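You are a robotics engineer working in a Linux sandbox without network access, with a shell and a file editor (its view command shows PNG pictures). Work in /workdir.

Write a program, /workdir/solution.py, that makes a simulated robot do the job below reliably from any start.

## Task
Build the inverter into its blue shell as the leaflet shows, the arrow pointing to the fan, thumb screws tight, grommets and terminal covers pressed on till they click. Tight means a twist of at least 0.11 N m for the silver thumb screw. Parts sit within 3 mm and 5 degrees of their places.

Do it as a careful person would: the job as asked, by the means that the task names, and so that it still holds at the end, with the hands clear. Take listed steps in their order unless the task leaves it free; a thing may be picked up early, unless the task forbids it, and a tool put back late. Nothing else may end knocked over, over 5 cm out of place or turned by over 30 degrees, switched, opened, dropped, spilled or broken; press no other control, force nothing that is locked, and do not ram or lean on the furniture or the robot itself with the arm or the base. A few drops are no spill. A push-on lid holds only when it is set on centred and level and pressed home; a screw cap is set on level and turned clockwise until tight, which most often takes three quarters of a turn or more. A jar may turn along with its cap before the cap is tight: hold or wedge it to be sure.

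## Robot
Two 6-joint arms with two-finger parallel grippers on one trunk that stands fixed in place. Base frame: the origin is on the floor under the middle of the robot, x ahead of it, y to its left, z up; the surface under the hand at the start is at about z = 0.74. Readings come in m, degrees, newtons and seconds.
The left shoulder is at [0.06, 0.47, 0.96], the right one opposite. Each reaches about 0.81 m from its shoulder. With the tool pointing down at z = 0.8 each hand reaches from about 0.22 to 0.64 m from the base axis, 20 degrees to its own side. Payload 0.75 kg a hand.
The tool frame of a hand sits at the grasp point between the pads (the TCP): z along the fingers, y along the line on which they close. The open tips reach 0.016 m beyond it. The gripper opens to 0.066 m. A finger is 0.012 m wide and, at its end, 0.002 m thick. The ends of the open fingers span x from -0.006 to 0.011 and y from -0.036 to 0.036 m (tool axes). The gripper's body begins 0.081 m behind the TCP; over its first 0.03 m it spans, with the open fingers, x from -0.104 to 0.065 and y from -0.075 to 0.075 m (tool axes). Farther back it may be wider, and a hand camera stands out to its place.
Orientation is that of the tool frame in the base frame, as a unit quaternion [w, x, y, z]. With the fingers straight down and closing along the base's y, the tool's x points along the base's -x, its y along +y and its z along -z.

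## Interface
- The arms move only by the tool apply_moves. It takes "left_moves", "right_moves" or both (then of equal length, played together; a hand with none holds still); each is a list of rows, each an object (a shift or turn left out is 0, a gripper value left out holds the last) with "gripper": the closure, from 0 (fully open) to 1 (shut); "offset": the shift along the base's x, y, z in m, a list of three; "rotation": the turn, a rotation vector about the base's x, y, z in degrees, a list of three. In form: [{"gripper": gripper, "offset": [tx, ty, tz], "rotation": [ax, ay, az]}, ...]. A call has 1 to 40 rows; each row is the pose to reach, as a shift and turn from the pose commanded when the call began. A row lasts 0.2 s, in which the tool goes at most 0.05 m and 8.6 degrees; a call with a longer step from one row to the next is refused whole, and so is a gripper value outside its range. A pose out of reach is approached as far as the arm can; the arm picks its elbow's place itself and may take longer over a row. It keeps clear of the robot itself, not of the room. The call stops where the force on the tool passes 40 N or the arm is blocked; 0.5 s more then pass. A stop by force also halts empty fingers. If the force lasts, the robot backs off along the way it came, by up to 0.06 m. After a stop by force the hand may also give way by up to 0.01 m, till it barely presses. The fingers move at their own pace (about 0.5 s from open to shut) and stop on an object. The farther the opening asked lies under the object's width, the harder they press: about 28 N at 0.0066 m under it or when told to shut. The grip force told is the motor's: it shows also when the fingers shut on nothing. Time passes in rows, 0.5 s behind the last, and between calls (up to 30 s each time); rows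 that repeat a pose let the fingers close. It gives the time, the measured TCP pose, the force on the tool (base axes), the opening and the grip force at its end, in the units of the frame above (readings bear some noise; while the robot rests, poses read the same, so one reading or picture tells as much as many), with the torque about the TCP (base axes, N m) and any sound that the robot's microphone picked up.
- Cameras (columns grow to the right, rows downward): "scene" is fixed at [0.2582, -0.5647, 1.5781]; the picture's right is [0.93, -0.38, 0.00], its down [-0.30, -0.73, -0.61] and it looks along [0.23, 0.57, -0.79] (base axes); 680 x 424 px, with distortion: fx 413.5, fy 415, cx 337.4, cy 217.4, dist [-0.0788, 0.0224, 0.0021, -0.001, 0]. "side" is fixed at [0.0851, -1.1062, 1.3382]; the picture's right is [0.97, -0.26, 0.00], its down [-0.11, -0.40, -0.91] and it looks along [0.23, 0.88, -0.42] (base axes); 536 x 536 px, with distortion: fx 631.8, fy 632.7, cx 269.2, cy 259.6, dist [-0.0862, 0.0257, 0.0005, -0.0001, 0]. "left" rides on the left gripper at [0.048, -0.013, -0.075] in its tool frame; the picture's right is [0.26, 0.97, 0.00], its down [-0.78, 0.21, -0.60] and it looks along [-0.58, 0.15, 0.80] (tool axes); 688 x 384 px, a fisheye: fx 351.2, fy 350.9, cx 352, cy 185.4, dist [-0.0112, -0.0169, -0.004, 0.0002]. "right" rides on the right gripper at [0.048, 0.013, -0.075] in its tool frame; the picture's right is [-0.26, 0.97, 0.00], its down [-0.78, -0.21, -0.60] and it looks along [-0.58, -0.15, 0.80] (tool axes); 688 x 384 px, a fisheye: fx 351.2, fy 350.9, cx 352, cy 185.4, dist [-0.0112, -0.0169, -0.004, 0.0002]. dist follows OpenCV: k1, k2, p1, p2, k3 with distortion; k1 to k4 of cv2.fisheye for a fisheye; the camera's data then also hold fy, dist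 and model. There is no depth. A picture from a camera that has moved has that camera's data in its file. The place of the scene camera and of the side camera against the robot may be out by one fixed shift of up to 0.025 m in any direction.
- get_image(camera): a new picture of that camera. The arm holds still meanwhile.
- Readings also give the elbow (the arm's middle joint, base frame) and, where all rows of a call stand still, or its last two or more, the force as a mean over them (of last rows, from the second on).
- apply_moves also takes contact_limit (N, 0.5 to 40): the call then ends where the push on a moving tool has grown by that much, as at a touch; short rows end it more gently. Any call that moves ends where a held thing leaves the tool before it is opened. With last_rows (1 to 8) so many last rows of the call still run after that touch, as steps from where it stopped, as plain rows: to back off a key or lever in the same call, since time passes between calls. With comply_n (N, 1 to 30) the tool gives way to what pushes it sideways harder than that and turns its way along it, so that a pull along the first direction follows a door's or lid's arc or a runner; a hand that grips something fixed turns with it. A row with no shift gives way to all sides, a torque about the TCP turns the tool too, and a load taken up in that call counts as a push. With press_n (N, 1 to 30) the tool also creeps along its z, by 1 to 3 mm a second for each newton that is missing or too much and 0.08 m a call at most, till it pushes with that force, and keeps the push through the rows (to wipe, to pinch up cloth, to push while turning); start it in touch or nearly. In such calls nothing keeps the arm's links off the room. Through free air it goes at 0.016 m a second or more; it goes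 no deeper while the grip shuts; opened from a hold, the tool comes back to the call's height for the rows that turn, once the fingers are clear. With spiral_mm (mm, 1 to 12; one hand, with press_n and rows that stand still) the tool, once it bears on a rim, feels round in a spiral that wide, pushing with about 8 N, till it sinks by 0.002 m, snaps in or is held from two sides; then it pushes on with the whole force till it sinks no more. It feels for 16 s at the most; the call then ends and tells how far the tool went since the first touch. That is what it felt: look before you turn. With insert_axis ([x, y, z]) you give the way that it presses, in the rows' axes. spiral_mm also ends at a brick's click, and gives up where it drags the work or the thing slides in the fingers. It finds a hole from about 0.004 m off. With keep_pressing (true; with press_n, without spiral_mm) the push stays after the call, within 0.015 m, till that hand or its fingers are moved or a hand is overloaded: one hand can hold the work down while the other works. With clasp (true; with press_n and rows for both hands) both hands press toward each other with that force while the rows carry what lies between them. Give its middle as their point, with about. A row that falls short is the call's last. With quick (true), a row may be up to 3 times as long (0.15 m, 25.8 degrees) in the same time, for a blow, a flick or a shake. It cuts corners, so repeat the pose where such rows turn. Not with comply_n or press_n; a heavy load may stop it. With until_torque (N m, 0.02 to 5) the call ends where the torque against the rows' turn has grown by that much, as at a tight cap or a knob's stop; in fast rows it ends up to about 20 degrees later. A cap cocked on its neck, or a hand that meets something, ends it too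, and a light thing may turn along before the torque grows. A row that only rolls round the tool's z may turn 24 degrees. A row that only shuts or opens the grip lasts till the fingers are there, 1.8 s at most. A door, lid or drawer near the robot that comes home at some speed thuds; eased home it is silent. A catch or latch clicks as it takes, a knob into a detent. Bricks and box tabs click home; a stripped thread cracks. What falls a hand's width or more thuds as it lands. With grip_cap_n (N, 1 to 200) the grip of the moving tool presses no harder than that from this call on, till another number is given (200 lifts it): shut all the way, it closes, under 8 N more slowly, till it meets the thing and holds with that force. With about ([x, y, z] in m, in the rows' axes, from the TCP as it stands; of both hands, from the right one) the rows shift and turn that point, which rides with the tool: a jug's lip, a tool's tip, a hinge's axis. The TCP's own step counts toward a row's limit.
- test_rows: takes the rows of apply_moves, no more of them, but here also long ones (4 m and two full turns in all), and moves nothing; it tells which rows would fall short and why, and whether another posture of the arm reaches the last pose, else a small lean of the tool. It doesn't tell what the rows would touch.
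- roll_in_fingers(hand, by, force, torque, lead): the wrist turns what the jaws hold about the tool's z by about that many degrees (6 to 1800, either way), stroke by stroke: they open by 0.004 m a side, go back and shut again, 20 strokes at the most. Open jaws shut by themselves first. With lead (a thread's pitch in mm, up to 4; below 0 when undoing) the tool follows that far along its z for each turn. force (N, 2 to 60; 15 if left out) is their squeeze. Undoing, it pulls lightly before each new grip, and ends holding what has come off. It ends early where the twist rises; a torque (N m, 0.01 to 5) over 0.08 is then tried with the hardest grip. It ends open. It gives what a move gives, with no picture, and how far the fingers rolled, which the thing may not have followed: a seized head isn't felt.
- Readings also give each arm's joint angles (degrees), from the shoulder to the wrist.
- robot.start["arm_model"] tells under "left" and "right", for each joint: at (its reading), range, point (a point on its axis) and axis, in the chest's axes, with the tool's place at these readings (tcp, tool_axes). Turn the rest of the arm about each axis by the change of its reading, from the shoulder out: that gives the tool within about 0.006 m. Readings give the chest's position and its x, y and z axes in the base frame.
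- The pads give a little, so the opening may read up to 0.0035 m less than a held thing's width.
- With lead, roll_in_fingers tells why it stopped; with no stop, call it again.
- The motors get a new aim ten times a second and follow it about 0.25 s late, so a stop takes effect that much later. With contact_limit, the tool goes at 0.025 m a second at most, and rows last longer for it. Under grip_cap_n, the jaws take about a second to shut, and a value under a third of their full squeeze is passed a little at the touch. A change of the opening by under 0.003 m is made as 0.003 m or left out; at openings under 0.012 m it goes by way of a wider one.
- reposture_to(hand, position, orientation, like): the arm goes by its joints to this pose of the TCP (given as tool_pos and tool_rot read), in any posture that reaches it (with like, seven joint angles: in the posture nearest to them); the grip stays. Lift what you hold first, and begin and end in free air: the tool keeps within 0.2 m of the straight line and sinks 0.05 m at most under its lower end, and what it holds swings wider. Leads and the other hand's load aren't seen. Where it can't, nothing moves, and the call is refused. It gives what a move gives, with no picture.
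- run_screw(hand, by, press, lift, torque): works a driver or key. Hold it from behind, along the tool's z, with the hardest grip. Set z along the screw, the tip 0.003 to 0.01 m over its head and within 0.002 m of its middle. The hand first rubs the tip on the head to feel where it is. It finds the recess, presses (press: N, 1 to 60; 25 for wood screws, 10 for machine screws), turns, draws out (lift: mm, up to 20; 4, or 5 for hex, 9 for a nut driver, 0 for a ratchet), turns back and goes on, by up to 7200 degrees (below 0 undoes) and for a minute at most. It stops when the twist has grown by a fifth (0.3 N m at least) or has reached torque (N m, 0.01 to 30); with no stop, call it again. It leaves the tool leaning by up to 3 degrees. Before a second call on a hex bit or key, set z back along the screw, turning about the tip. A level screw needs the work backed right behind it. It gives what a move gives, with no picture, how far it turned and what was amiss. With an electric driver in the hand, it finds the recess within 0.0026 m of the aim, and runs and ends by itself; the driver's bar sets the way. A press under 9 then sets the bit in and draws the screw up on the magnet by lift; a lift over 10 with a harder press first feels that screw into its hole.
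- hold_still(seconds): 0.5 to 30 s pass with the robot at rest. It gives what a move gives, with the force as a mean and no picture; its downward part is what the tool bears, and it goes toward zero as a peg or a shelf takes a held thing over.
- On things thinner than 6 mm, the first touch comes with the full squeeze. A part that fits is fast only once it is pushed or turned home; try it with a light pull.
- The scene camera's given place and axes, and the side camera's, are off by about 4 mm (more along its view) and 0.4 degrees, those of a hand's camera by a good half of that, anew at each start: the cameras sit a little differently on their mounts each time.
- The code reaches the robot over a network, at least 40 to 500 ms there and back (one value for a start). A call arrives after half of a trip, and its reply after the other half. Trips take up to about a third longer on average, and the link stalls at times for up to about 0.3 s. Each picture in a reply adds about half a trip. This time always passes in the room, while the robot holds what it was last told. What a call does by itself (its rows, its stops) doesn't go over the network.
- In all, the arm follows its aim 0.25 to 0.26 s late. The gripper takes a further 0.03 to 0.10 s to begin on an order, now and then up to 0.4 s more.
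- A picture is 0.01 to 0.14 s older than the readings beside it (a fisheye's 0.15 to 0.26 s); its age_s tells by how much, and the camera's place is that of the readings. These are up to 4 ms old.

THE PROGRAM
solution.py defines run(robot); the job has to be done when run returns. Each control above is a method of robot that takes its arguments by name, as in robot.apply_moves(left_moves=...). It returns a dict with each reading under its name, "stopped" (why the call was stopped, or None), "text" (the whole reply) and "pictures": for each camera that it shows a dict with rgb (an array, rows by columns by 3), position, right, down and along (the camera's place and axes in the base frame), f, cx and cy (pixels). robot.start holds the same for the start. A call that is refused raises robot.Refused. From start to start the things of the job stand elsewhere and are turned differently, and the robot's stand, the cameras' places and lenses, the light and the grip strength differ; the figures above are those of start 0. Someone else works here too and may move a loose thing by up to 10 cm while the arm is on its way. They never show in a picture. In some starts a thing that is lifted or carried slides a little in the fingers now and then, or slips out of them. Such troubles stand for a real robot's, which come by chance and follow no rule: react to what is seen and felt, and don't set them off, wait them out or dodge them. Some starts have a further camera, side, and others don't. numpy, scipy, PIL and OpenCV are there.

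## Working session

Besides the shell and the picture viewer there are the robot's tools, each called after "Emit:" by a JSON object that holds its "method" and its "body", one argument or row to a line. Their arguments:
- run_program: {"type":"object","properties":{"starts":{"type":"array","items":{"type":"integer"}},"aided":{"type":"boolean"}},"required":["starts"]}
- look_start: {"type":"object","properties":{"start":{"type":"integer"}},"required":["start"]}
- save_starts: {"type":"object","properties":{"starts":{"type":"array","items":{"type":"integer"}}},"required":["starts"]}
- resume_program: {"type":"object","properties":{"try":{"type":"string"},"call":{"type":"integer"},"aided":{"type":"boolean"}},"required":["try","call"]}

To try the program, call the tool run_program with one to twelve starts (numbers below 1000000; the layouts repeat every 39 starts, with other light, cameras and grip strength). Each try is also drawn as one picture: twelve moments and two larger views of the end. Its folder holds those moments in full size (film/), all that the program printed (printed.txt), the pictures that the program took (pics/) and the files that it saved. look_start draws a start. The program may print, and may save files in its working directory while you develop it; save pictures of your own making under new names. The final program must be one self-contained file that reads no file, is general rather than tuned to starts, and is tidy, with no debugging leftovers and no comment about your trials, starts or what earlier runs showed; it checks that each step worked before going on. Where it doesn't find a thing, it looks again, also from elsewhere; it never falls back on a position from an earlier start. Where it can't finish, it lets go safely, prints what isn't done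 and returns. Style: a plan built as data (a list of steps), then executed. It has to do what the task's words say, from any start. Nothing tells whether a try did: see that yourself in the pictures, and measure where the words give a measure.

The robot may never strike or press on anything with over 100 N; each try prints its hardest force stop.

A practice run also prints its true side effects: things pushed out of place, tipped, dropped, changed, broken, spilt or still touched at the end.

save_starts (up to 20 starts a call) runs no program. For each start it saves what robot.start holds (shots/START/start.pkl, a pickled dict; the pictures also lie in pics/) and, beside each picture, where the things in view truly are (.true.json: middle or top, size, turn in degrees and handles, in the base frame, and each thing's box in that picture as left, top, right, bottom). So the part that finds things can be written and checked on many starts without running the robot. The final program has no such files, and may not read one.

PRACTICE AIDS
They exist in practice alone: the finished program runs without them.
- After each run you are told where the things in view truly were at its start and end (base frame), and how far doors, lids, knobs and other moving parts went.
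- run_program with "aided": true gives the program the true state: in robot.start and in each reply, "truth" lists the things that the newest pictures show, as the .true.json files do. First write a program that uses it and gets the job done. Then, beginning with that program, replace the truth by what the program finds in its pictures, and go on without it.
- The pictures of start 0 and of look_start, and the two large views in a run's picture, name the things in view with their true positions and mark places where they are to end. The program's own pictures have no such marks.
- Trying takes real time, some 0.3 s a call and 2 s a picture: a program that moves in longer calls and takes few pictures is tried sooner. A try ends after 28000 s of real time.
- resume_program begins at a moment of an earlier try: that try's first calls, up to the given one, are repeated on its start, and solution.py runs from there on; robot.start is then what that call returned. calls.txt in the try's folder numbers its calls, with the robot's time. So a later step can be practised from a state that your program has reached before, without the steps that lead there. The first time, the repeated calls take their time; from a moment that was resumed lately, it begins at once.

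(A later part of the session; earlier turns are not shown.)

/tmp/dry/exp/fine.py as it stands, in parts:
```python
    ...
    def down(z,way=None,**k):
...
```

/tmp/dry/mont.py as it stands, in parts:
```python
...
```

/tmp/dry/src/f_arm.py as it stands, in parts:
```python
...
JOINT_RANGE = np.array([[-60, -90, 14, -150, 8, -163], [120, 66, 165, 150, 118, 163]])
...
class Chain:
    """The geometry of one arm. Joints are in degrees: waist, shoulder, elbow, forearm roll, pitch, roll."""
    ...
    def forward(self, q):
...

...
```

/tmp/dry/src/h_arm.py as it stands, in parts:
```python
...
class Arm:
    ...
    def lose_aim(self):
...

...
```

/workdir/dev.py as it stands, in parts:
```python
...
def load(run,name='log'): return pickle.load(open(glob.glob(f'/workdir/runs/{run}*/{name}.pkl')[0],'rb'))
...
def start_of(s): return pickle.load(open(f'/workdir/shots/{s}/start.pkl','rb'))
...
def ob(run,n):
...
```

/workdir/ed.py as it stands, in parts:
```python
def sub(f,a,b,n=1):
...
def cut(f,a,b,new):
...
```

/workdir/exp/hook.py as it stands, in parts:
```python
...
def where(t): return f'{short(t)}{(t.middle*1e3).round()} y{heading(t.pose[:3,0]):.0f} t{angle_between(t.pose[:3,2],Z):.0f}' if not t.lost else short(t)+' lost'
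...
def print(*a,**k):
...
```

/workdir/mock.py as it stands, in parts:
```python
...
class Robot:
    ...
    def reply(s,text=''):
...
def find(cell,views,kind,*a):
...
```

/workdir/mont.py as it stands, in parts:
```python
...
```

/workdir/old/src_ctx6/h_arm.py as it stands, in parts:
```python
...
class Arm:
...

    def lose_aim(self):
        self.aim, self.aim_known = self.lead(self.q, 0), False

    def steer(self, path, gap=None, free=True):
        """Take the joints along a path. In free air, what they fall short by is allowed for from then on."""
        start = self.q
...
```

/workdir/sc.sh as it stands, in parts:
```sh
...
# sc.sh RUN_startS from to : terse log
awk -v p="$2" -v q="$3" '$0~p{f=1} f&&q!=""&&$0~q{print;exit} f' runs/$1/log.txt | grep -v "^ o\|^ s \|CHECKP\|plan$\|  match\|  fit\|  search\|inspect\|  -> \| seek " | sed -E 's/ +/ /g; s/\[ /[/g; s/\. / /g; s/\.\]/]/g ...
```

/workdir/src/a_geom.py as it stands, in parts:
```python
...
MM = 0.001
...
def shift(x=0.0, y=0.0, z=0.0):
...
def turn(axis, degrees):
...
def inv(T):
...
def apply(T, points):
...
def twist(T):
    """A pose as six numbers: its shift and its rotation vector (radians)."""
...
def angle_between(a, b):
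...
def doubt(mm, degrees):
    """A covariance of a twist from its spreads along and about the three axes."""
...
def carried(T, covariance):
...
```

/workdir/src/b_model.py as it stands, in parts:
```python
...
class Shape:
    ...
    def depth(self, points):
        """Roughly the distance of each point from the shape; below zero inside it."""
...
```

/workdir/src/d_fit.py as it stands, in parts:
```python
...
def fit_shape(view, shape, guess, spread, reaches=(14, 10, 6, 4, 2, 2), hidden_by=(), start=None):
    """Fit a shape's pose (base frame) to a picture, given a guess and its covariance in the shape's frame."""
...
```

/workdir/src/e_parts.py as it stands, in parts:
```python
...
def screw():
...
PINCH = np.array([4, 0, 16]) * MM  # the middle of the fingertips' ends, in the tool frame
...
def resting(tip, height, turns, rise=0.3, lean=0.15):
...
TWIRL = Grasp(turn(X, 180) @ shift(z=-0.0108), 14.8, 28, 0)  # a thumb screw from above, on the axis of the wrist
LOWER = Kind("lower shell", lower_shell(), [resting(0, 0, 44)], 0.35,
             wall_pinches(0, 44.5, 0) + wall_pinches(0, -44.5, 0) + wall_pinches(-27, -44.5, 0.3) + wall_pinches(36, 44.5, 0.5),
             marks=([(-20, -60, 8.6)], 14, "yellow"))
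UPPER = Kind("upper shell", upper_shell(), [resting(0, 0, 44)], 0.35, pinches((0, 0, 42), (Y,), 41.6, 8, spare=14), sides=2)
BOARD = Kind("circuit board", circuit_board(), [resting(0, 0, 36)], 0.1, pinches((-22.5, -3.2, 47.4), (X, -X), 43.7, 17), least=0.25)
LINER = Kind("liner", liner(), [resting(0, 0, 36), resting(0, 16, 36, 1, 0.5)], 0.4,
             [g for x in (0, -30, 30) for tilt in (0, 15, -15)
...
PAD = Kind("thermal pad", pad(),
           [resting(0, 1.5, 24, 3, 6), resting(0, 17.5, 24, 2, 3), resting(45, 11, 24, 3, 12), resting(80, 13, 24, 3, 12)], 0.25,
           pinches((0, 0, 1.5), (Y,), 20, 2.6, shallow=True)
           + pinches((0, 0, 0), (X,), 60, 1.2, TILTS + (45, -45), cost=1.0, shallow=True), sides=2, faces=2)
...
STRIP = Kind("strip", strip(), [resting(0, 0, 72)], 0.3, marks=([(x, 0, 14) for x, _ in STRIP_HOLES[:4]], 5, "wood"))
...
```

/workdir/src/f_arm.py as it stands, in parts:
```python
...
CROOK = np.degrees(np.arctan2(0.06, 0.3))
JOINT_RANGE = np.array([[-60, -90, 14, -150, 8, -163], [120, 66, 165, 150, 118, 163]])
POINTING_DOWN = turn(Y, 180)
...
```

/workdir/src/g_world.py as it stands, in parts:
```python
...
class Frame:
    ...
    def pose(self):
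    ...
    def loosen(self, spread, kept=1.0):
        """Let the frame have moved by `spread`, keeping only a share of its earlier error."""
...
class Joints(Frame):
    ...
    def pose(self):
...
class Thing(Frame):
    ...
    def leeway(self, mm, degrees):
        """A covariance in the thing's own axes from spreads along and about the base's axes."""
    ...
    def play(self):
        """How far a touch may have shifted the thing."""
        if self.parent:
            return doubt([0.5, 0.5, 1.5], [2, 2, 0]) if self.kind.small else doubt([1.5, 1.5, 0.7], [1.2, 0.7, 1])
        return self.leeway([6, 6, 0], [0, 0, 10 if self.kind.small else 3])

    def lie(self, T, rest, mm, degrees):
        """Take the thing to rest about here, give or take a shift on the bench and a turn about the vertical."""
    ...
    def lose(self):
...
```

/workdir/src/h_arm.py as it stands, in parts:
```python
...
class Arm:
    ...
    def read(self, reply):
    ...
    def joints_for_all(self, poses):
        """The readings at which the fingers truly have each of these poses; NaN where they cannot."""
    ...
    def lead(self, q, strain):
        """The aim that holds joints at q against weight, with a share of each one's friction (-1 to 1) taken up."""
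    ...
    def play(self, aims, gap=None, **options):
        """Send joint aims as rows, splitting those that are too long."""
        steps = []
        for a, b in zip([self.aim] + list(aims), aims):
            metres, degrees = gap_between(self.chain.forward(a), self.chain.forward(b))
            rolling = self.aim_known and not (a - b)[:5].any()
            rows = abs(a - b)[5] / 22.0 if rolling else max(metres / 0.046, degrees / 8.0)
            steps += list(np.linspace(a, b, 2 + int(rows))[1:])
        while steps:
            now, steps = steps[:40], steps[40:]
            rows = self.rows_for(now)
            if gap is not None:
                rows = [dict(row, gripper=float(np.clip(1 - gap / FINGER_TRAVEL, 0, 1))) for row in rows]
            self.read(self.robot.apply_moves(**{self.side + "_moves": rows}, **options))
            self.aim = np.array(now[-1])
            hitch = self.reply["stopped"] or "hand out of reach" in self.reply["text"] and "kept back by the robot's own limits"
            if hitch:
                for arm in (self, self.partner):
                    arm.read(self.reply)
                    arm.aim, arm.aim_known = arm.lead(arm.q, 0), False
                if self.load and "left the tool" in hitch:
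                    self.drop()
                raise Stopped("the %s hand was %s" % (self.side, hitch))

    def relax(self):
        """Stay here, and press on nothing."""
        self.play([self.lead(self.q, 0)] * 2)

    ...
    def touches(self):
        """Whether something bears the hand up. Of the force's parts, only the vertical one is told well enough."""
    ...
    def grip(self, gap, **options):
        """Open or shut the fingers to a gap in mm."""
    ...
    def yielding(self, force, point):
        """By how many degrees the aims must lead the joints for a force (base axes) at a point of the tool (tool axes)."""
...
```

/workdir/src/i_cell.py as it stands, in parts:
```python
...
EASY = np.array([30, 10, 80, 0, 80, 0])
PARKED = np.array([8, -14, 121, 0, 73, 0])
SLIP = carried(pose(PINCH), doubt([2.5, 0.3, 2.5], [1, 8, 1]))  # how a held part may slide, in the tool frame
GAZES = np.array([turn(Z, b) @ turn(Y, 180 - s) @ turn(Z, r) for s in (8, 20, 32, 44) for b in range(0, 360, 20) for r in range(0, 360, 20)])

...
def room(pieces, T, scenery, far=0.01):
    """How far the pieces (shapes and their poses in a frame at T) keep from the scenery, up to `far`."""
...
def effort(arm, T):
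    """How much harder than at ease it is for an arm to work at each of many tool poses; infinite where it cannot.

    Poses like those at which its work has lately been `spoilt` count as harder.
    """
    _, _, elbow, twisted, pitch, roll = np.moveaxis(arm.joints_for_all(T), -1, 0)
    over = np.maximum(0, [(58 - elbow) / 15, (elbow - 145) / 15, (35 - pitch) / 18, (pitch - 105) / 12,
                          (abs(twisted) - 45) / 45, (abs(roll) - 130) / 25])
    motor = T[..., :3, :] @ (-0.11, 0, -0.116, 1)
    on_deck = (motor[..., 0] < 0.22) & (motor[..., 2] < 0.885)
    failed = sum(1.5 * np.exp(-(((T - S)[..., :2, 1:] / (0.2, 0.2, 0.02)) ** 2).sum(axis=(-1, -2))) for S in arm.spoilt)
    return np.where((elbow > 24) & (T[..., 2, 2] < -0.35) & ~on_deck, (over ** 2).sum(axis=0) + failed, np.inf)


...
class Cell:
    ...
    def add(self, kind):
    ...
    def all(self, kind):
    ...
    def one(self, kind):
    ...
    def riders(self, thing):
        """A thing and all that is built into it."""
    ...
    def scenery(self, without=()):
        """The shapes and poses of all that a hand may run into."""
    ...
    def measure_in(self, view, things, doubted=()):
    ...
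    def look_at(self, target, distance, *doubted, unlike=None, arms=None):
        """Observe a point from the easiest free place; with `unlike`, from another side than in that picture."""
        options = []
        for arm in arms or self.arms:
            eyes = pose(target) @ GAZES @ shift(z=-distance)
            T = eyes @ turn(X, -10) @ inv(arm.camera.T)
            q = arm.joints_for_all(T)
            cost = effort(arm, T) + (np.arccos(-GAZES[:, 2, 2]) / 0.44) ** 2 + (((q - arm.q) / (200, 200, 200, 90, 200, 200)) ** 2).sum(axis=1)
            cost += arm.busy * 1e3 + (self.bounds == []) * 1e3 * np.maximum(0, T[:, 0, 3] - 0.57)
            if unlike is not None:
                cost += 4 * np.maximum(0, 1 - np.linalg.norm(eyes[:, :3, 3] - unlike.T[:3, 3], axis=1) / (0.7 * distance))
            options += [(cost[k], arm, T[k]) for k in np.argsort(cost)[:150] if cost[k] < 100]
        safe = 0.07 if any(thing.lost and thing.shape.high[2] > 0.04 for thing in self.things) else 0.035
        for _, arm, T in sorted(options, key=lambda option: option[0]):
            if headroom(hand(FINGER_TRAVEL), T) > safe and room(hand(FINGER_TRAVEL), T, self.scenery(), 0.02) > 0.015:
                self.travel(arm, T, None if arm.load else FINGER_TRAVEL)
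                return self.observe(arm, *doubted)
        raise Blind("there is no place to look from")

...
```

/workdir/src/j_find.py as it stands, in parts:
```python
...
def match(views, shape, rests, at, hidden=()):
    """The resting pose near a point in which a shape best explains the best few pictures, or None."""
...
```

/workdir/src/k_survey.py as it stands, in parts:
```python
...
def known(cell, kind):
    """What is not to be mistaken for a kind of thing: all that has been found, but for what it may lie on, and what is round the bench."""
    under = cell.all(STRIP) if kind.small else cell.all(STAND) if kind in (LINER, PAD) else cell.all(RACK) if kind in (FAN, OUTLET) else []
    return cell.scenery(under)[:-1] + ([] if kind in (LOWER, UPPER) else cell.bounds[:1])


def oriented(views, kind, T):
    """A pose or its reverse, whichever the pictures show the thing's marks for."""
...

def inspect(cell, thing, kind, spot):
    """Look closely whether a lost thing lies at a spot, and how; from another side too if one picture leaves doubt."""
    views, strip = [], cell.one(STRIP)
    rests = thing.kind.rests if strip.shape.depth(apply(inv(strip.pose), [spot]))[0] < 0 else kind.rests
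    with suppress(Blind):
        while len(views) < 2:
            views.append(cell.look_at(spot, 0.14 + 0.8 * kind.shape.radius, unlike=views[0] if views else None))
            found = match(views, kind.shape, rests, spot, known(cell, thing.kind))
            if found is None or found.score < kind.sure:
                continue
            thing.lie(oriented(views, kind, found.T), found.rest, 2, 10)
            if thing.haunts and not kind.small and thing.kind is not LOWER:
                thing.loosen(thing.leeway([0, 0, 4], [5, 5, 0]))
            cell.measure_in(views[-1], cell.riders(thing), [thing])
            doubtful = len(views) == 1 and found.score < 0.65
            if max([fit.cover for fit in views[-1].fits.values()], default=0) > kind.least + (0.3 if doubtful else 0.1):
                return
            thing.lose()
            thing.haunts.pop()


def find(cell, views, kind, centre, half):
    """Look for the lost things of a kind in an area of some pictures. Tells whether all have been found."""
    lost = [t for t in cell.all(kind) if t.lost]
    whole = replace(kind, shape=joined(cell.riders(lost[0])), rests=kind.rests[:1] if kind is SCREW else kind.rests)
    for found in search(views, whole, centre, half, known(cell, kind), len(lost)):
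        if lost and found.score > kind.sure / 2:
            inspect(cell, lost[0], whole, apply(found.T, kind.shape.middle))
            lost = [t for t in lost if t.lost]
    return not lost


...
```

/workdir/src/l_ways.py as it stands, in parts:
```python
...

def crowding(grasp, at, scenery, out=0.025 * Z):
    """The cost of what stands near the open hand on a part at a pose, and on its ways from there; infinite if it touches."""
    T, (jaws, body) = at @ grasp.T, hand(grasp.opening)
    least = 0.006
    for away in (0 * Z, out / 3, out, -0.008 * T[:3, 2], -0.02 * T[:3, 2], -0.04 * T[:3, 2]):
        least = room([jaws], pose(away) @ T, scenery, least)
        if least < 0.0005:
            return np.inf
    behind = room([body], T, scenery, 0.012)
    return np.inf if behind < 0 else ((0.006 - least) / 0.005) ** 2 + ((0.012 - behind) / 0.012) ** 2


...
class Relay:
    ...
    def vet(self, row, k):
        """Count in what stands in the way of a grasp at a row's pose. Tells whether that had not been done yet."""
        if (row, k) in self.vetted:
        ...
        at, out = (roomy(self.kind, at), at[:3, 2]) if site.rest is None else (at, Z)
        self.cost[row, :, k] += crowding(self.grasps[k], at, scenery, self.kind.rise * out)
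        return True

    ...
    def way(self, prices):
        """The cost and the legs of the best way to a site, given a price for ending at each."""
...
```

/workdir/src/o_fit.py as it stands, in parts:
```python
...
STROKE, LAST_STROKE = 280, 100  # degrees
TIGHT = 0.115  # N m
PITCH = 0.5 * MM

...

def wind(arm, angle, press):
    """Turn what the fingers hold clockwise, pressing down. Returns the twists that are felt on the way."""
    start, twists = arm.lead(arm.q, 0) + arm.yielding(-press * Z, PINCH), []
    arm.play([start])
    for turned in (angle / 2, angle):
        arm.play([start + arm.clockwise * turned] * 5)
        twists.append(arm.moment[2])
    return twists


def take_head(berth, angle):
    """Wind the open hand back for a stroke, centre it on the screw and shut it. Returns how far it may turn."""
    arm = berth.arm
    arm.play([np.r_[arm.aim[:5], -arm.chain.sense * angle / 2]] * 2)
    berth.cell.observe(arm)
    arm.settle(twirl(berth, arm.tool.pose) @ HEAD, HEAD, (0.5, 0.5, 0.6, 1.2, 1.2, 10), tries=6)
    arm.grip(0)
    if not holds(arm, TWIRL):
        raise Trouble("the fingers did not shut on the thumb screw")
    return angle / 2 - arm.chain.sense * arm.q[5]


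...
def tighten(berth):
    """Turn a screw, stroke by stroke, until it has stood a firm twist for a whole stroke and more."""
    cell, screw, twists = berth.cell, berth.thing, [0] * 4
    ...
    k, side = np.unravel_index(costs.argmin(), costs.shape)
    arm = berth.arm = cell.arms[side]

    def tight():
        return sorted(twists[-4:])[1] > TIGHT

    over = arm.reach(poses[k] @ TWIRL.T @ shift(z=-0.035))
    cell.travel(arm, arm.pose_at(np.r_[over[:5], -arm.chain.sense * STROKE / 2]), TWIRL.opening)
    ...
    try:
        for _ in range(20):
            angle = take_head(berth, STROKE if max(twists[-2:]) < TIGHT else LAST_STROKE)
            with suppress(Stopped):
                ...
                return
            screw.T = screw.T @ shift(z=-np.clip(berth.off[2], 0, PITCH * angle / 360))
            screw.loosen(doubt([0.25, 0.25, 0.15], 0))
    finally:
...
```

Emit:
{"method": "run_program", "body": {
  "starts": [6]
}}

```text
start 6: the program ran to its end; ended at 114 s after 703 calls; force stops 0; side effects: none; picture: runs/039_start6/film.png
truly, at the start (base frame, m): blue lower shell middle [0.44, 0.129, 0.769], turned 87.0 degrees; pale green insulating liner middle [0.475, 0.395, 0.758], turned -90.0 degrees; tested circuit board middle [0.35, 0.469, 0.764], turned 6.0 degrees; pink thermal pad middle [0.555, 0.394, 0.758], turned -90.0 degrees; blue finned upper shell middle [0.31, -0.187, 0.761], turned -88.0 degrees; black fan end middle [0.52, -0.099, 0.771], turned 180.0 degrees; black outlet end middle [0.52, -0.17, 0.77], turned 0.0 degrees; black rubber grommet middle [0.309, 0.349, 0.749], turned 127.0 degrees; silver thumb screw middle [0.276, 0.14, 0.747], turned 21.0 degrees; black rubber grommet middle [0.565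, 0.231, 0.749], turned -113.0 degrees; silver thumb screw middle [0.288, 0.103, 0.747], turned -54.0 degrees; black rubber grommet middle [0.651, 0.334, 0.749], turned 121.0 degrees; silver thumb screw middle [0.552, 0.12, 0.747], turned -76.0 degrees; black rubber grommet middle [0.579, 0.028, 0.749], turned 72.0 degrees; silver thumb screw middle [0.434, -0.05, 0.747], turned -106.0 degrees; black terminal cover middle [0.393, -0.187, 0.749], turned 63.0 degrees
truly, at the end (base frame, m): blue lower shell middle [0.44, 0.129, 0.769], turned 87.0 degrees; pale green insulating liner middle [0.475, 0.395, 0.758], turned -90.0 degrees; tested circuit board middle [0.35, 0.469, 0.764], turned 6.0 degrees; pink thermal pad middle [0.555, 0.394, 0.758], turned -90.0 degrees; blue finned upper shell middle [0.31, -0.187, 0.761], turned -88.0 degrees; black fan end middle [0.52, -0.099, 0.771], turned 180.0 degrees; black outlet end middle [0.52, -0.17, 0.77], turned 0.0 degrees; black rubber grommet middle [0.309, 0.349, 0.749], turned 127.0 degrees; silver thumb screw middle [0.276, 0.14, 0.747], turned 21.0 degrees; black rubber grommet middle [0.565, 0.231, 0.749], turned -113.0 degrees; silver thumb screw middle [0.288, 0.103, 0.747], turned -54.0 degrees; black rubber grommet middle [0.651, 0.334, 0.749], turned 121.0 degrees; silver thumb screw middle [0.552, 0.12, 0.747], turned -76.0 degrees; black rubber grommet middle [0.579, 0.028, 0.749], turned 72.0 degrees; silver thumb screw middle [0.434, -0.05, 0.747], turned -106.0 degrees; black terminal cover middle [0.393, -0.187, 0.749], turned 63.0 degrees
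every row is in reach
every row is in reach
```

```bash
cd /workdir && cat > /tmp/t2.py <<'E'
from dev import *
import re,collections
D=pickle.load(open('runs/039_start6/body.pkl','rb')); ch=Chain('right')
print(collections.Counter(re.sub(r'[0-9.]+','N',t)[:90] for _,_,t in D).most_common(6))
bad=np.array(['body' in t for _,_,t in D]); c=np.array([d[1] for d in D]); Q=np.array([d[0] for d in D]); T=np.array([ch.forward(q) for q in Q])
for a in np.arange(-.01,.06,.01): m=(c>=a)&(c<a+.01); print(round(a*1e3),m.sum(),bad[m].sum())
# sphere model: which tool point best separates
def dist(P): 
    d=np.maximum(0,np.c_[P[:,0]-.189,np.maximum(P[:,2]-.83,.768-P[:,2])]); return np.hypot(*d.T)
left=bad.copy()
for it in range(5):
    best=[]
    for p in itertools.product(np.arange(-.14,.1,.01),np.arange(-.09,.091,.015),np.arange(-.26,0.02,.01)):
        d=dist(T[:,:3,:]@np.r_[p,1]); r=np.sort(d[~bad])[1]; best.append(((left&(d<r)).sum(),p,r))
    n,p,r=max(best); left&=~(dist(T[:,:3,:]@np.r_[p,1])<r); print(n,np.round(p,3),round(r,3),left.sum())
print(np.c_[Q,T[:,:3,3]*1e3,c*1e3][left].round()[:12])
E
PYTHONPATH=$PYTHONPATH:. python /tmp/t2.py
```

```text
[('every row is in reach', 634), ('right hand would fall short: row N (row N: joint N at its end (N is at the shoulder); shor', 35), ("right hand would fall short: row N (row N: the arm would meet the robot's body; short by N", 31)]
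-10 76 23
0 75 8
10 90 0
20 117 0
30 114 0
40 116 0
50 112 0
10 [ 0.01  0.03 -0.01] 0.006 21
5 [ 0.    0.06 -0.03] 0.001 16
5 [ 0.   -0.03 -0.05] 0.024 11
2 [ 0.03  0.07 -0.06] 0.002 9
2 [ 0.   -0.03  0.  ] 0.001 7
[[  66.   41.   89.   -9.  106.    4.  213. -201.  845.    5.]
 [  63.   22.  111.    2.   64.   96.  207. -173.  823.   -4.]
 [  90.   44.   79.  -45.   92.  -88.  203.  -50.  856.   -7.]
 [  81.   19.  116.  -47.   28.   78.  195.  -39.  840.   -7.]
 [  77.   57.   41.   -4.   88.  -28.  200.   74.  836.   -6.]
 [  79.    7.  132.  -42.   45.   -9.  209. -190.  846.    5.]
 [  75.   26.  103.  -18.   84.   68.  198. -178.  853.    0.]]
```

```bash
cd /workdir && cat > /tmp/t2.py <<'E'
from dev import *
import re,collections
D=pickle.load(open('runs/039_start6/body.pkl','rb'))
print([ (d['at'],d['range']) for d in start_of(6)['arm_model']['right']['joints']] if 'joints' in start_of(6)['arm_model']['right'] else start_of(6)['arm_model']['right'])
for q,c,t in [d for d in D if 'at its end' in d[2]][:10]: print(q.round(),re.sub(r'.*\(row 1: ','',t)[:12],t[t.find('short by'):][:40], 'another' in t)
E
PYTHONPATH=$PYTHONPATH:. python /tmp/t2.py | cut -c1-400
```

```text
{'at': [54.15, 27.49, 0.0, 62.77, 0.03, 90.65, 54.02], 'range': [[-175.0, 175.0], [-104.0, 70.0], [0.0, 0.0], [2.0, 178.0], [-175.0, 175.0], [-105.0, 126.0], [-175.0, 175.0]], 'point': [[0.06, -0.47, -0.0481], [0.06, -0.47, 0.0], [0.06, -0.47, 0.0], [0.172, -0.3149, 0.2386], [0.2892, -0.1528, 0.2377], [0.3477, -0.0718, 0.2373], [0.3467, -0.0731, 0.1325]], 'axis': [[0.0, 0.0, 1.0], [-0.8106, 0.5856
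[  70.   25.  109.  -50.   60. -139.] joint 6 at i short by 0.037 m and 44.0 degrees; anoth True
[  87.   15.  128.  -57.   45. -123.] joint 6 at i short by 0.061 m and 43.0 degrees; no cl False
[  75.    4.  131.  -70.   27. -108.] joint 6 at i short by 0.031 m and 33.0 degrees; anoth True
[  89.   52.   51.  -55.   87. -134.] joint 6 at i short by 0.105 m and 63.0 degrees; anoth True
[  45.   15.  145.  -69.   75. -129.] joint 6 at i short by 0.107 m and 61.0 degrees; anoth True
[ 38.  11. 146.  63.  27. 136.] joint 6 at i short by 0.048 m and 31.0 degrees; anoth True
[ 46.   3. 138.  85.  35. 121.] joint 6 at i short by 0.044 m and 47.0 degrees; anoth True
[  84.   41.   79.  -83.   28. -105.] joint 6 at i short by 0.081 m and 34.0 degrees; anoth True
[  80.   45.   82.  -84.   53. -104.] joint 6 at i short by 0.113 m and 69.0 degrees; anoth True
[  33.   14.  150.  -88.   29. -107.] joint 6 at i short by 0.095 m and 54.0 degrees; anoth True
```

```bash
cd /workdir && for s in 1 12; do awk '/inspect thermal pad|take pad|bring pad/{f=1;c=0} f{print; if(++c>9||/->|TROUBLE|result|inhand/)f=0}' runs/035_start$s/log.txt | sed -E 's/ +/ /g; s/\[ /[/g; s/\. / /g; s/ c=[0-9]+ cpu=[0-9]+//; s/ < .*//' | awk '/^ o/{m=$1" "$2; for(i=3;i<=NF;i++) if($i~/^pad|^\|/) m=m" "$i; print m; next} {print}' | cut -c1-130 | tr '\n' ';' | sed 's/== /\n/g' | head -14; echo; echo; done
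```

```text
t=82 inspect thermal pad [491.9 348.2 741.5];o19 l |; match thermal pad 0.79; fit [0.83] []; -> pad[492 354 751.] y87 t53 true[496 344 752.] y-93.0 t48;
t=529 take pad[493 353 753.] y87 t53 left tilt 30 w 60 q [12 51.1 66.8 8.7 83.5 9.6];o76 l | pad:0.28(97); TROUBLE ('the thermal pad is not where it was',) @ sight;
t=557 inspect thermal pad [489.4 347.3 751 ];o79 l |; match thermal pad 0.84; fit [0.82] []; -> pad[491 351 751.] y88 t43 true[496 344 752.] y-93.0 t48;
t=561 take pad[491 351 751.] y88 t43 left tilt 45 w 60 q [20.6 36.2 93.4 -11.6 51.1 30.1];o80 l pad:0.42/7.3 |;o81 l | pad:0.04(96); TROUBLE ('the thermal pad is not where it was',) @ sight;
t=588 inspect thermal pad [491.5 350.3 741.5];o84 l |; match thermal pad 0.72; fit [0.89] []; -> pad[491 350 743.] y-93 t42 true[496 344 752.] y-93.0 t48;


t=67 inspect thermal pad [498 242.3 751 ];o19 l |; match thermal pad 0.68; fit [0.54] []; -> pad[499 243 757.] y86 t2 true[496 244 752.] y-94.0 t49;
t=1072 take pad[499 243 753.] y86 t2 left tilt 15 w 20 q [22.3 39.1 90.3 17.8 45.7 -85 ];o167 l pad:0.53/1.1 |;o168 l pad:0.52/0.4 |; s n=1 left=0.76 [-0.1 -0.4 0.5 -0.3 -0.1 0 ]; TROUBLE ('the fingers did not shut on the thermal pad as they should',) @ close_in;
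t=1100 take pad[499 243 753.] y-94 t3 left tilt 15 w 20 q [33.6 45.4 78 -17.5 62.9 127.8];o170 l pad:0.57/6.5 |;o171 l pad:0.56/0.4 |; s n=1 left=0.96 [-0.1 0.1 -0.6 0.1 -0 0.2]; TROUBLE ('the fingers did not shut on the thermal pad as they should',) @ close_in;
t=1133 take pad[493 247 753.] y86 t3 left tilt 30 w 20 q [38.4 52 68.8 -27.4 77.3 134.8];o173 l | pad:0.39(152); TROUBLE ('the thermal pad is not where it was',) @ sight;
t=1152 inspect thermal pad [493.3 241.9 753 ];o176 l |; match thermal pad 0.66; fit [1.0] []; -> pad[493 242 753.] y-93 t87 true[492 242 753.] y-93.0 t90;
t=1155 take pad[493 242 753.] y-93 t87 left tilt 45 w 60 q [38 33.4 118.4 -110.1 23.8 -41.4];o177 l pad:0.53/0.4 |;o178 l pad:0.45/0.3 |; s n=2 left=0.58 [0.2 -0.6 0.1 -0.1 0.2 -0 ]; shut 58.7 [0.2 -0.5 0.1 -0 0.2 0.1] pad[493 241 753.] y-93 t87 true[492 242 753.] y-93.0 t90;o179 l pad:0.98/0.8 |; inhand 58.7 [-0 -0.1 -0.7 3.7 0.2 -0.6];
t=1179 bring pad to bench [600 400 741.5] q [-9.5 61.4 61 49.4 75.6 -120.9];o180 l pad:0.97/0.1 |;o181 l pad:0.95/1.4 |; s n=3 left=0.59 [0.6 0.8 2.5 0.9 0.3 2.3]; entered 0.0 [0.7 0.7 2.5 0.9 0.2 2.4] F [5.1 2.3 1.1] gap 58.7; TROUBLE ("a place is out of the left arm's reach",) @ reach;
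t=1197 bring pad to bench [492.8 241.5 752.9] q [34.5 31.9 111.6 -56.1 17.4 -97.8];o182 l pad:0.89/0.3 |;o183 l pad:0.99/1.3 |; s n=10 left=4.67 [-2 -0.8 1.5 -7.2 1 -1.6];o184 l pad:0.99/0.0 |; s n=10 left=3.15 [-2.1 -2.1 2.1 -5 1.2 -2.2]; entered 0.013 [2.5 2.4 10.2 -4.5 0.9 -1.9] F [0.2 0.2 1.7] gap 58.7; rub 2.0 from 10.1 [0.6 -3.6 4.7 -0 -0.2 -0.4] F [-1 -1.3 7.6] gap 58.7;o185 l pad:0.88/1.9 |; sunk True [-0.6 -2.8 -0.6 -1.6 0.2 -0.3] F [2.5 -2.9 -1 ] gap 58.7;
t=1277 take pad[491 241 753.] y-88 t60 left tilt 30 w 60 q [37.8 34.4 106 -53.2 28.8 82 ];o188 l pad:0.67/8.3 |;o189 l pad:0.75/6.1 |; s n=8 left=2.10 [-2.1 -0.4 0.8 -0.4 -0.6 -0.2]; TROUBLE ('the fingers did not shut on the thermal pad as they should',) @ close_in;
t=1318 take pad[489 242 745.] y95 t54 left tilt 45 w 60 q [32.5 38.8 91.8 -13 45.7 -135.4];o191 l | pad:0.08(63); TROUBLE ('the thermal pad is not where it was',) @ sight;
t=1341 inspect thermal pad [494.9 269.5 757.5];o193 l |; match thermal pad 0.76; fit [0.99] []; -> pad[495 271 744.] y84 t3 true[493 271 745.] y-96.0 t0;
```

```bash
cd /workdir && python see.py 035_start1 19 76 80 81 035_start12:19 167 z=0.72
```

```text
(no output)
```

View /workdir/v/see.png

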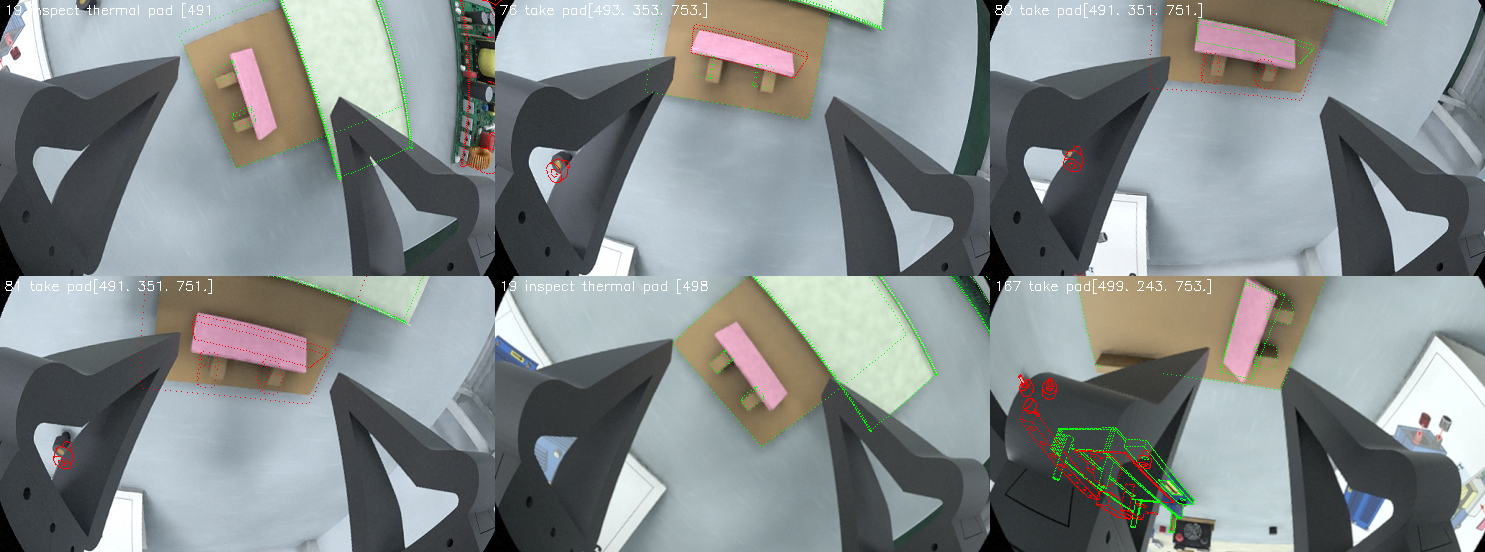

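```bash
cd /workdir && python - <<'E'
import json,glob,collections
import numpy as np
S=collections.defaultdict(set)
for s in range(39):
    for f in glob.glob(f'shots/{s}/**/*.true.json',recursive=True):
        d=json.load(open(f)); d=d if isinstance(d,list) else d.get('things',d)
        for t in d:
            if 'size' in t: S[t['name']].add(tuple(np.round(np.sort(t['size'])*1e3).astype(int).tolist()))
for k,v in S.items(): print(k,sorted(v)[:8],len(v))
E
python see.py 035_start1 81 z=2.2 c=200,0,520,220
```

```text
blue lower shell [(59, 144, 236)] 1
pale green insulating liner [(4, 68, 167)] 1
tested circuit board [(48, 82, 168)] 1
pink thermal pad [(3, 20, 60)] 1
blue finned upper shell [(42, 92, 236)] 1
black fan end [(39, 55, 85)] 1
black outlet end [(24, 55, 85)] 1
black rubber grommet [(15, 15, 17)] 1
silver thumb screw [(15, 15, 22)] 1
black terminal cover [(19, 19, 19)] 1
```

View /workdir/v/see.png

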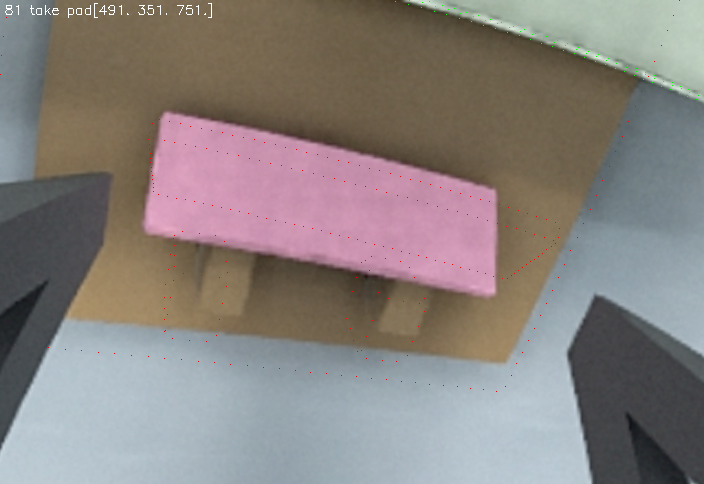

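```bash
cd /workdir && cat > /tmp/e1.py <<'E'
from ed import *
# ---- tightening
sub('src/o_fit.py','TIGHT = 0.115  # N m\n','FIRM, TIGHT = 0.085, 0.125  # N m: what is felt at rest after the fingers have slipped round a head, and what a screw must bear\n')
cut('src/o_fit.py','def wind(arm, angle, press):','def take_head(','''def wind(arm, angle, press):
    """Turn what the fingers hold clockwise, pressing down. Returns the twists that are felt on the way; a stop counts as firm."""
    start, twists = arm.lead(arm.q, 0) + arm.yielding(-press * Z, PINCH), []
    with suppress(Stopped):
        arm.play([start])
        for turned in (angle / 2, angle):
            arm.play([start + arm.clockwise * turned] * 5)
            twists.append(arm.moment[2])
    arm.relax()
    return (twists + [TIGHT] * 2)[:2]


def bears_twist(arm):
    """Have the wrist try what the fingers hold with the full twist. Tells whether it stood that."""
    arm.read(arm.robot.roll_in_fingers(hand=arm.side, by=120, force=30, torque=TIGHT, lead=PITCH / MM))
    arm.lose_aim()
    return "rose to the torque" in arm.reply["text"]


''')
sub('src/o_fit.py','"""Turn a screw, stroke by stroke, until it has stood a firm twist for a whole stroke and more."""','"""Turn a screw, stroke by stroke, until it feels firm and then bears the full twist."""')
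sub('src/o_fit.py','''    arm = berth.arm = cell.arms[side]

    def tight():
        return sorted(twists[-4:])[1] > TIGHT

''','''    arm = berth.arm = cell.arms[side]
''')
cut('src/o_fit.py','''        for _ in range(20):
            angle = take_head''','''            screw.T = screw.T @ shift''','''        for _ in range(24):
            angle = take_head(berth, STROKE if np.mean(twists[-2:]) < FIRM else LAST_STROKE)
            if np.mean(twists[-4:]) < FIRM:
                twists += wind(arm, angle, 2)
            elif bears_twist(arm):
                return
            else:
                twists += [0, 0]
            arm.grip(TWIRL.opening)
''')
sub('src/h_arm.py','''                    arm.aim, arm.aim_known = arm.lead(arm.q, 0), False
''','''                    arm.lose_aim()
''')
sub('src/h_arm.py','''    def relax(self):''','''    def lose_aim(self):
        """The robot has set the aim by itself; it can only be guessed until the next absolute order."""
        self.aim, self.aim_known = self.lead(self.q, 0), False

    def relax(self):''')
# ---- margins
sub('src/f_arm.py','[120, 66, 165,','[120, 68.5, 165,')
sub('src/i_cell.py','''    _, _, elbow, twisted, pitch, roll = np.moveaxis(arm.joints_for_all(T), -1, 0)
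    over = np.maximum(0, [(58 - elbow) / 15,''','''    q = arm.joints_for_all(T)
    _, shoulder, elbow, twisted, pitch, roll = np.moveaxis(q, -1, 0)
    inside = ((q > JOINT_RANGE[0] + JOINT_SPARE) & (q < JOINT_RANGE[1] - JOINT_SPARE)).all(axis=-1)
    over = np.maximum(0, [(shoulder - 56) / 8, (58 - elbow) / 15,''')
sub('src/i_cell.py','np.where((elbow > 24) & (T','np.where(inside & (T')
sub('src/i_cell.py','PARKED = np.array([8, -14, 121, 0, 73, 0])\n','PARKED = np.array([8, -14, 121, 0, 73, 0])\nJOINT_SPARE = np.array([5, 4.5, 10, 15, 6, 12])\n')
sub('src/l_ways.py','''def crowding(grasp, at, scenery, out=0.025 * Z):
    """The cost of what stands near the open hand on a part at a pose, and on its ways from there; infinite if it touches."""''','''def crowding(grasp, at, scenery, out=0.025 * Z, hover=0 * Z):
    """The cost of what stands near the open hand on a part at a pose, and on its ways from there; infinite if it touches.

    The part leaves by `out`, and is brought by way of `hover`.
    """''')
sub('src/l_ways.py','''    behind = room([body], T, scenery, 0.012)
''','''    behind = min(room([body], pose(away) @ T, scenery, 0.012) for away in (0 * Z, -0.04 * T[:3, 2], hover))
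''')
sub('src/l_ways.py','''        self.cost[row, :, k] += crowding(self.grasps[k], at, scenery, self.kind.rise * out)
''','''        hover = site.entry.heights[0] + site.entry.hover if site.entry else 0
        self.cost[row, :, k] += crowding(self.grasps[k], at, scenery, self.kind.rise * out, hover * out)
''')
# ---- finding
sub('src/k_survey.py','''    return cell.scenery(under)[:-1] + ([] if kind in (LOWER, UPPER) else cell.bounds[:1])
''','''    return cell.scenery(under)[:-1] + [(shape, shift(x=-0.014) @ T) for shape, T in cell.bounds[:kind not in (LOWER, UPPER)]]
''')
sub('src/g_world.py','''        return self.leeway([6, 6, 0], [0, 0, 10 if self.kind.small else 3])
''','''        return self.leeway([6, 6, self.rest.rise / 2], [self.rest.lean / 2, self.rest.lean / 2, 10 if self.kind.small else 3])
''')
sub('src/e_parts.py','[resting(0, 0, 36), resting(0, 16, 36, 1, 0.5)]','[resting(0, 0, 36, 6, 0.5), resting(0, 16, 36, 6, 0.5)]')
E
PYTHONPATH=$PYTHONPATH:. python /tmp/e1.py; cat ed.py; sed -n 1,141p src/d_fit.py | grep -n "^def \|\"\"\"" ; sed -n '/^def fit_shape/,/^def find_bore/p' src/d_fit.py
```

```text
def sub(f,a,b,n=1):
    f='/workdir/src/'+f+'.py' if '/' not in f and '.' not in f else f
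    s=open(f).read(); assert a in s,(f,a); assert n!=1 or s.count(a)==1,(f,a,s.count(a)); open(f,'w').write(s.replace(a,b))
def cut(f,a,b,new):
    f='/workdir/src/'+f+'.py' if '/' not in f and '.' not in f else f
    s=open(f).read(); i=s.index(a); j=s.index(b,i+1) if b else len(s); open(f,'w').write(s[:i]+new+s[j:])
9:def in_sight(view, P, hidden_by):
10:    """Which of some points in the camera's frame show in the picture, given (shape, pose) pairs there that may hide them."""
18:def changes(colour):
19:    """How fast the colour changes along lines of pixels, where that is at a peak, and by what part of a pixel the peak lies off."""
25:def find_rim(view, face, seen_as, reach, hidden_by=()):
26:    """Find a face's rim as the first edge that is met from its plain side."""
43:def find_edges(view, shape, seen_as, reach, hidden_by=()):
44:    """Search `reach` pixels to both sides of each visible edge of a shape, whose pose in the camera's frame is `seen_as`."""
93:def edge_misfit(view, seen_as, edges):
94:    """How far each edge lies off in pixels, and how that changes with a twist of the shape."""
102:def fit_shape(view, shape, guess, spread, reaches=(14, 10, 6, 4, 2, 2), hidden_by=(), start=None):
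103:    """Fit a shape's pose (base frame) to a picture, given a guess and its covariance in the shape's frame."""
125:def find_bore(view, hole, expected):
126:    """Where the bore of a brass post lies under a hole of the upper shell: a shift from the pose of the hole's mouth."""
def fit_shape(view, shape, guess, spread, reaches=(14, 10, 6, 4, 2, 2), hidden_by=(), start=None):
    """Fit a shape's pose (base frame) to a picture, given a guess and its covariance in the shape's frame."""
    to_camera = inv(view.T)
    hidden_by = [(other, to_camera @ T) for other, T in hidden_by]
    expected = to_camera @ guess
    seen_as = expected if start is None else to_camera @ start
    prior = information = np.linalg.inv(spread)
    cover, seen, round_face = 0, 0, isinstance(shape, Face)
    for reach in reaches:
        edges = (find_rim if round_face else find_edges)(view, shape, seen_as, reach, hidden_by)
        seen = int(edges.bold.sum())
        if (edges.weights > 0).sum() < 6:
            return Fit(view.T @ seen_as, 0.0, seen, spread)
        for scale in (max(0.5, reach / 2), max(0.5, reach / 4), max(0.5, reach / 6)):
            miss, J = edge_misfit(view, seen_as, edges)
            w = edges.weights / (1 + (miss / scale) ** 2) ** 2 / (1 + scale ** 2)
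            information = prior + J.T @ (w[:, None] * J)
            step = np.linalg.solve(information, J.T @ (w * miss) - prior @ twist(inv(expected) @ seen_as))
            seen_as = seen_as @ untwist(step)
        cover = float(((np.abs(miss) < max(1.0 + 0.3 * round_face, reach / 3)) & (edges.weights > 0) & edges.bold).sum()) / max(seen, 1)
    return Fit(view.T @ seen_as, cover, seen, np.linalg.inv(information))


def find_bore(view, hole, expected):
```

```bash
cd /workdir && cat > /tmp/e2.py <<'E'
from ed import *
cut('src/k_survey.py','def inspect(cell, thing, kind, spot):','def find(cell','''def leaning(views, kind, rests, spot, hidden):
    """The match for a thin thing that may lean either way. Of each rest's match and its reverse, the edges tell the true one."""
    def cover(one):
        spread = carried(pose(R=one.T[:3, :3].T), doubt([2.5, 2.5, one.rest.rise], [one.rest.lean, one.rest.lean, 6]))
        return sum(fit_shape(view, kind.shape, one.T, spread, (20, 14, 10, 6, 4, 2, 2)).cover for view in views) + one.score / 2

    found = list(filter(None, (match(views, kind.shape, [rest], spot, hidden) for rest in rests)))
    reverses = [one._replace(T=pose(one.T[:3, 3], turn(Z, 180)[:3, :3] @ one.T[:3, :3])) for one in found if one.rest.lying]
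    return max(found + reverses, key=cover, default=None)


def inspect(cell, thing, kind, spot):
    """Look closely whether a lost thing lies at a spot, and how; from another side too if one picture leaves doubt."""
    views, strip, thin = [], cell.one(STRIP), thing.kind is PAD
    rests = thing.kind.rests if strip.shape.depth(apply(inv(strip.pose), [spot]))[0] < 0 else kind.rests
    with suppress(Blind):
        while len(views) < 2:
            views.append(cell.look_at(spot, 0.14 + 0.8 * kind.shape.radius, unlike=views[0] if views else None))
            hidden = known(cell, thing.kind)
            found = leaning(views, kind, rests, spot, hidden) if thin else match(views, kind.shape, rests, spot, hidden)
            if found is None or found.score < kind.sure or thin and len(views) == 1:
                continue
            thing.lie(oriented(views, kind, found.T), found.rest, 2, 10)
            if thing.haunts and not kind.small and thing.kind is not LOWER:
                thing.loosen(thing.leeway([0, 0, 4], [5, 5, 0]))
            cell.measure_in(views[-1], cell.riders(thing), [thing])
            doubtful = len(views) == 1 and found.score < 0.65
            if max([fit.cover for fit in views[-1].fits.values()], default=0) > kind.least + (0.3 if doubtful else 0.1):
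                return
            thing.lose()
            thing.haunts.pop()


''')
E
PYTHONPATH=$PYTHONPATH:. python /tmp/e2.py; cat > /tmp/t3.py <<'E'
from dev import *
for run,ns,spot in [('035_start1',(19,76),(492,348)),('035_start1',(19,79),(492,348)),('035_start1',(79,84),(492,348)),('035_start1',(79,80),(492,348)),('035_start12',(19,167),(498,242)),('035_start12',(19,170),(498,242)),('035_start12',(176,177),(493,242)),('035_start12',(193,194),(495,270))]:
    V=[ob(run,n) for n in ns]; sp=np.r_[spot,750]*MM
    t0=time.time(); r=leaning(V,PAD,PAD.rests,sp,[]); m=match(V,PAD.shape,PAD.rests,sp)
    out=[]
    for x in (r,m):
        spread=carried(pose(R=x.T[:3,:3].T),doubt([2.5,2.5,x.rest.rise],[x.rest.lean,x.rest.lean,6])); F=[fit_shape(v,PAD.shape,x.T,spread,(20,14,10,6,4,2,2)) for v in V]
        out.append(f'{x.score:.2f} r{[a is x.rest for a in PAD.rests].index(True)} '+' '.join(f'{f.cover:.2f}{(f.T[:3,3]*1e3).round()}n{f.T[0,2]:.2f}' for f in F))
    print(ns,round(angle_between(V[0].T[:3,3]-sp,V[1].T[:3,3]-sp)),*out,sep=' | ')
E
PYTHONPATH=$PYTHONPATH:. python /tmp/t3.py
```

```text
(19, 76) | 9 | 0.83 r3 0.80[491. 354. 752.]n-0.84 0.80[493. 354. 753.]n-0.82 | 0.71 r2 0.80[491. 354. 751.]n-0.83 0.80[493. 353. 750.]n-0.81
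(19, 79) | 13 | 0.75 r2 0.85[492. 354. 751.]n0.80 0.81[491. 351. 751.]n0.67 | 0.75 r2 0.81[491. 354. 751.]n-0.83 0.75[491. 352. 748.]n-0.81
(79, 84) | 14 | 0.76 r2 0.81[491. 351. 751.]n0.67 0.86[493. 351. 752.]n0.81 | 0.76 r2 0.74[491. 352. 748.]n-0.81 0.81[492. 351. 751.]n-0.82
(79, 80) | 25 | 0.83 r3 0.80[490. 350. 755.]n-0.84 0.81[487. 350. 752.]n-0.87 | 0.83 r0 0.57[494. 352. 742.]n-0.06 0.82[492. 351. 739.]n0.17
(19, 167) | 36 | 0.83 r2 1.00[497. 243. 751.]n-0.77 0.96[497. 242. 750.]n-0.76 | 0.68 r1 0.54[499. 243. 757.]n-0.04 0.50[499. 245. 757.]n-0.05
(19, 170) | 32 | 0.83 r3 1.00[497. 243. 751.]n-0.77 0.89[501. 240. 754.]n-1.00 | 0.59 r2 1.00[497. 243. 751.]n-0.77 0.36[496. 242. 751.]n-0.79
(176, 177) | 29 | 0.65 r3 1.00[493. 242. 753.]n-1.00 0.99[494. 241. 752.]n-1.00 | 0.65 r3 1.00[493. 242. 753.]n-1.00 0.99[494. 241. 752.]n-1.00
(193, 194) | 79 | 0.88 r0 0.99[495. 271. 743.]n0.01 0.00[495. 270. 741.]n0.00 | 0.76 r1 0.46[495. 270. 757.]n-0.00 0.00[497. 270. 757.]n0.00
```

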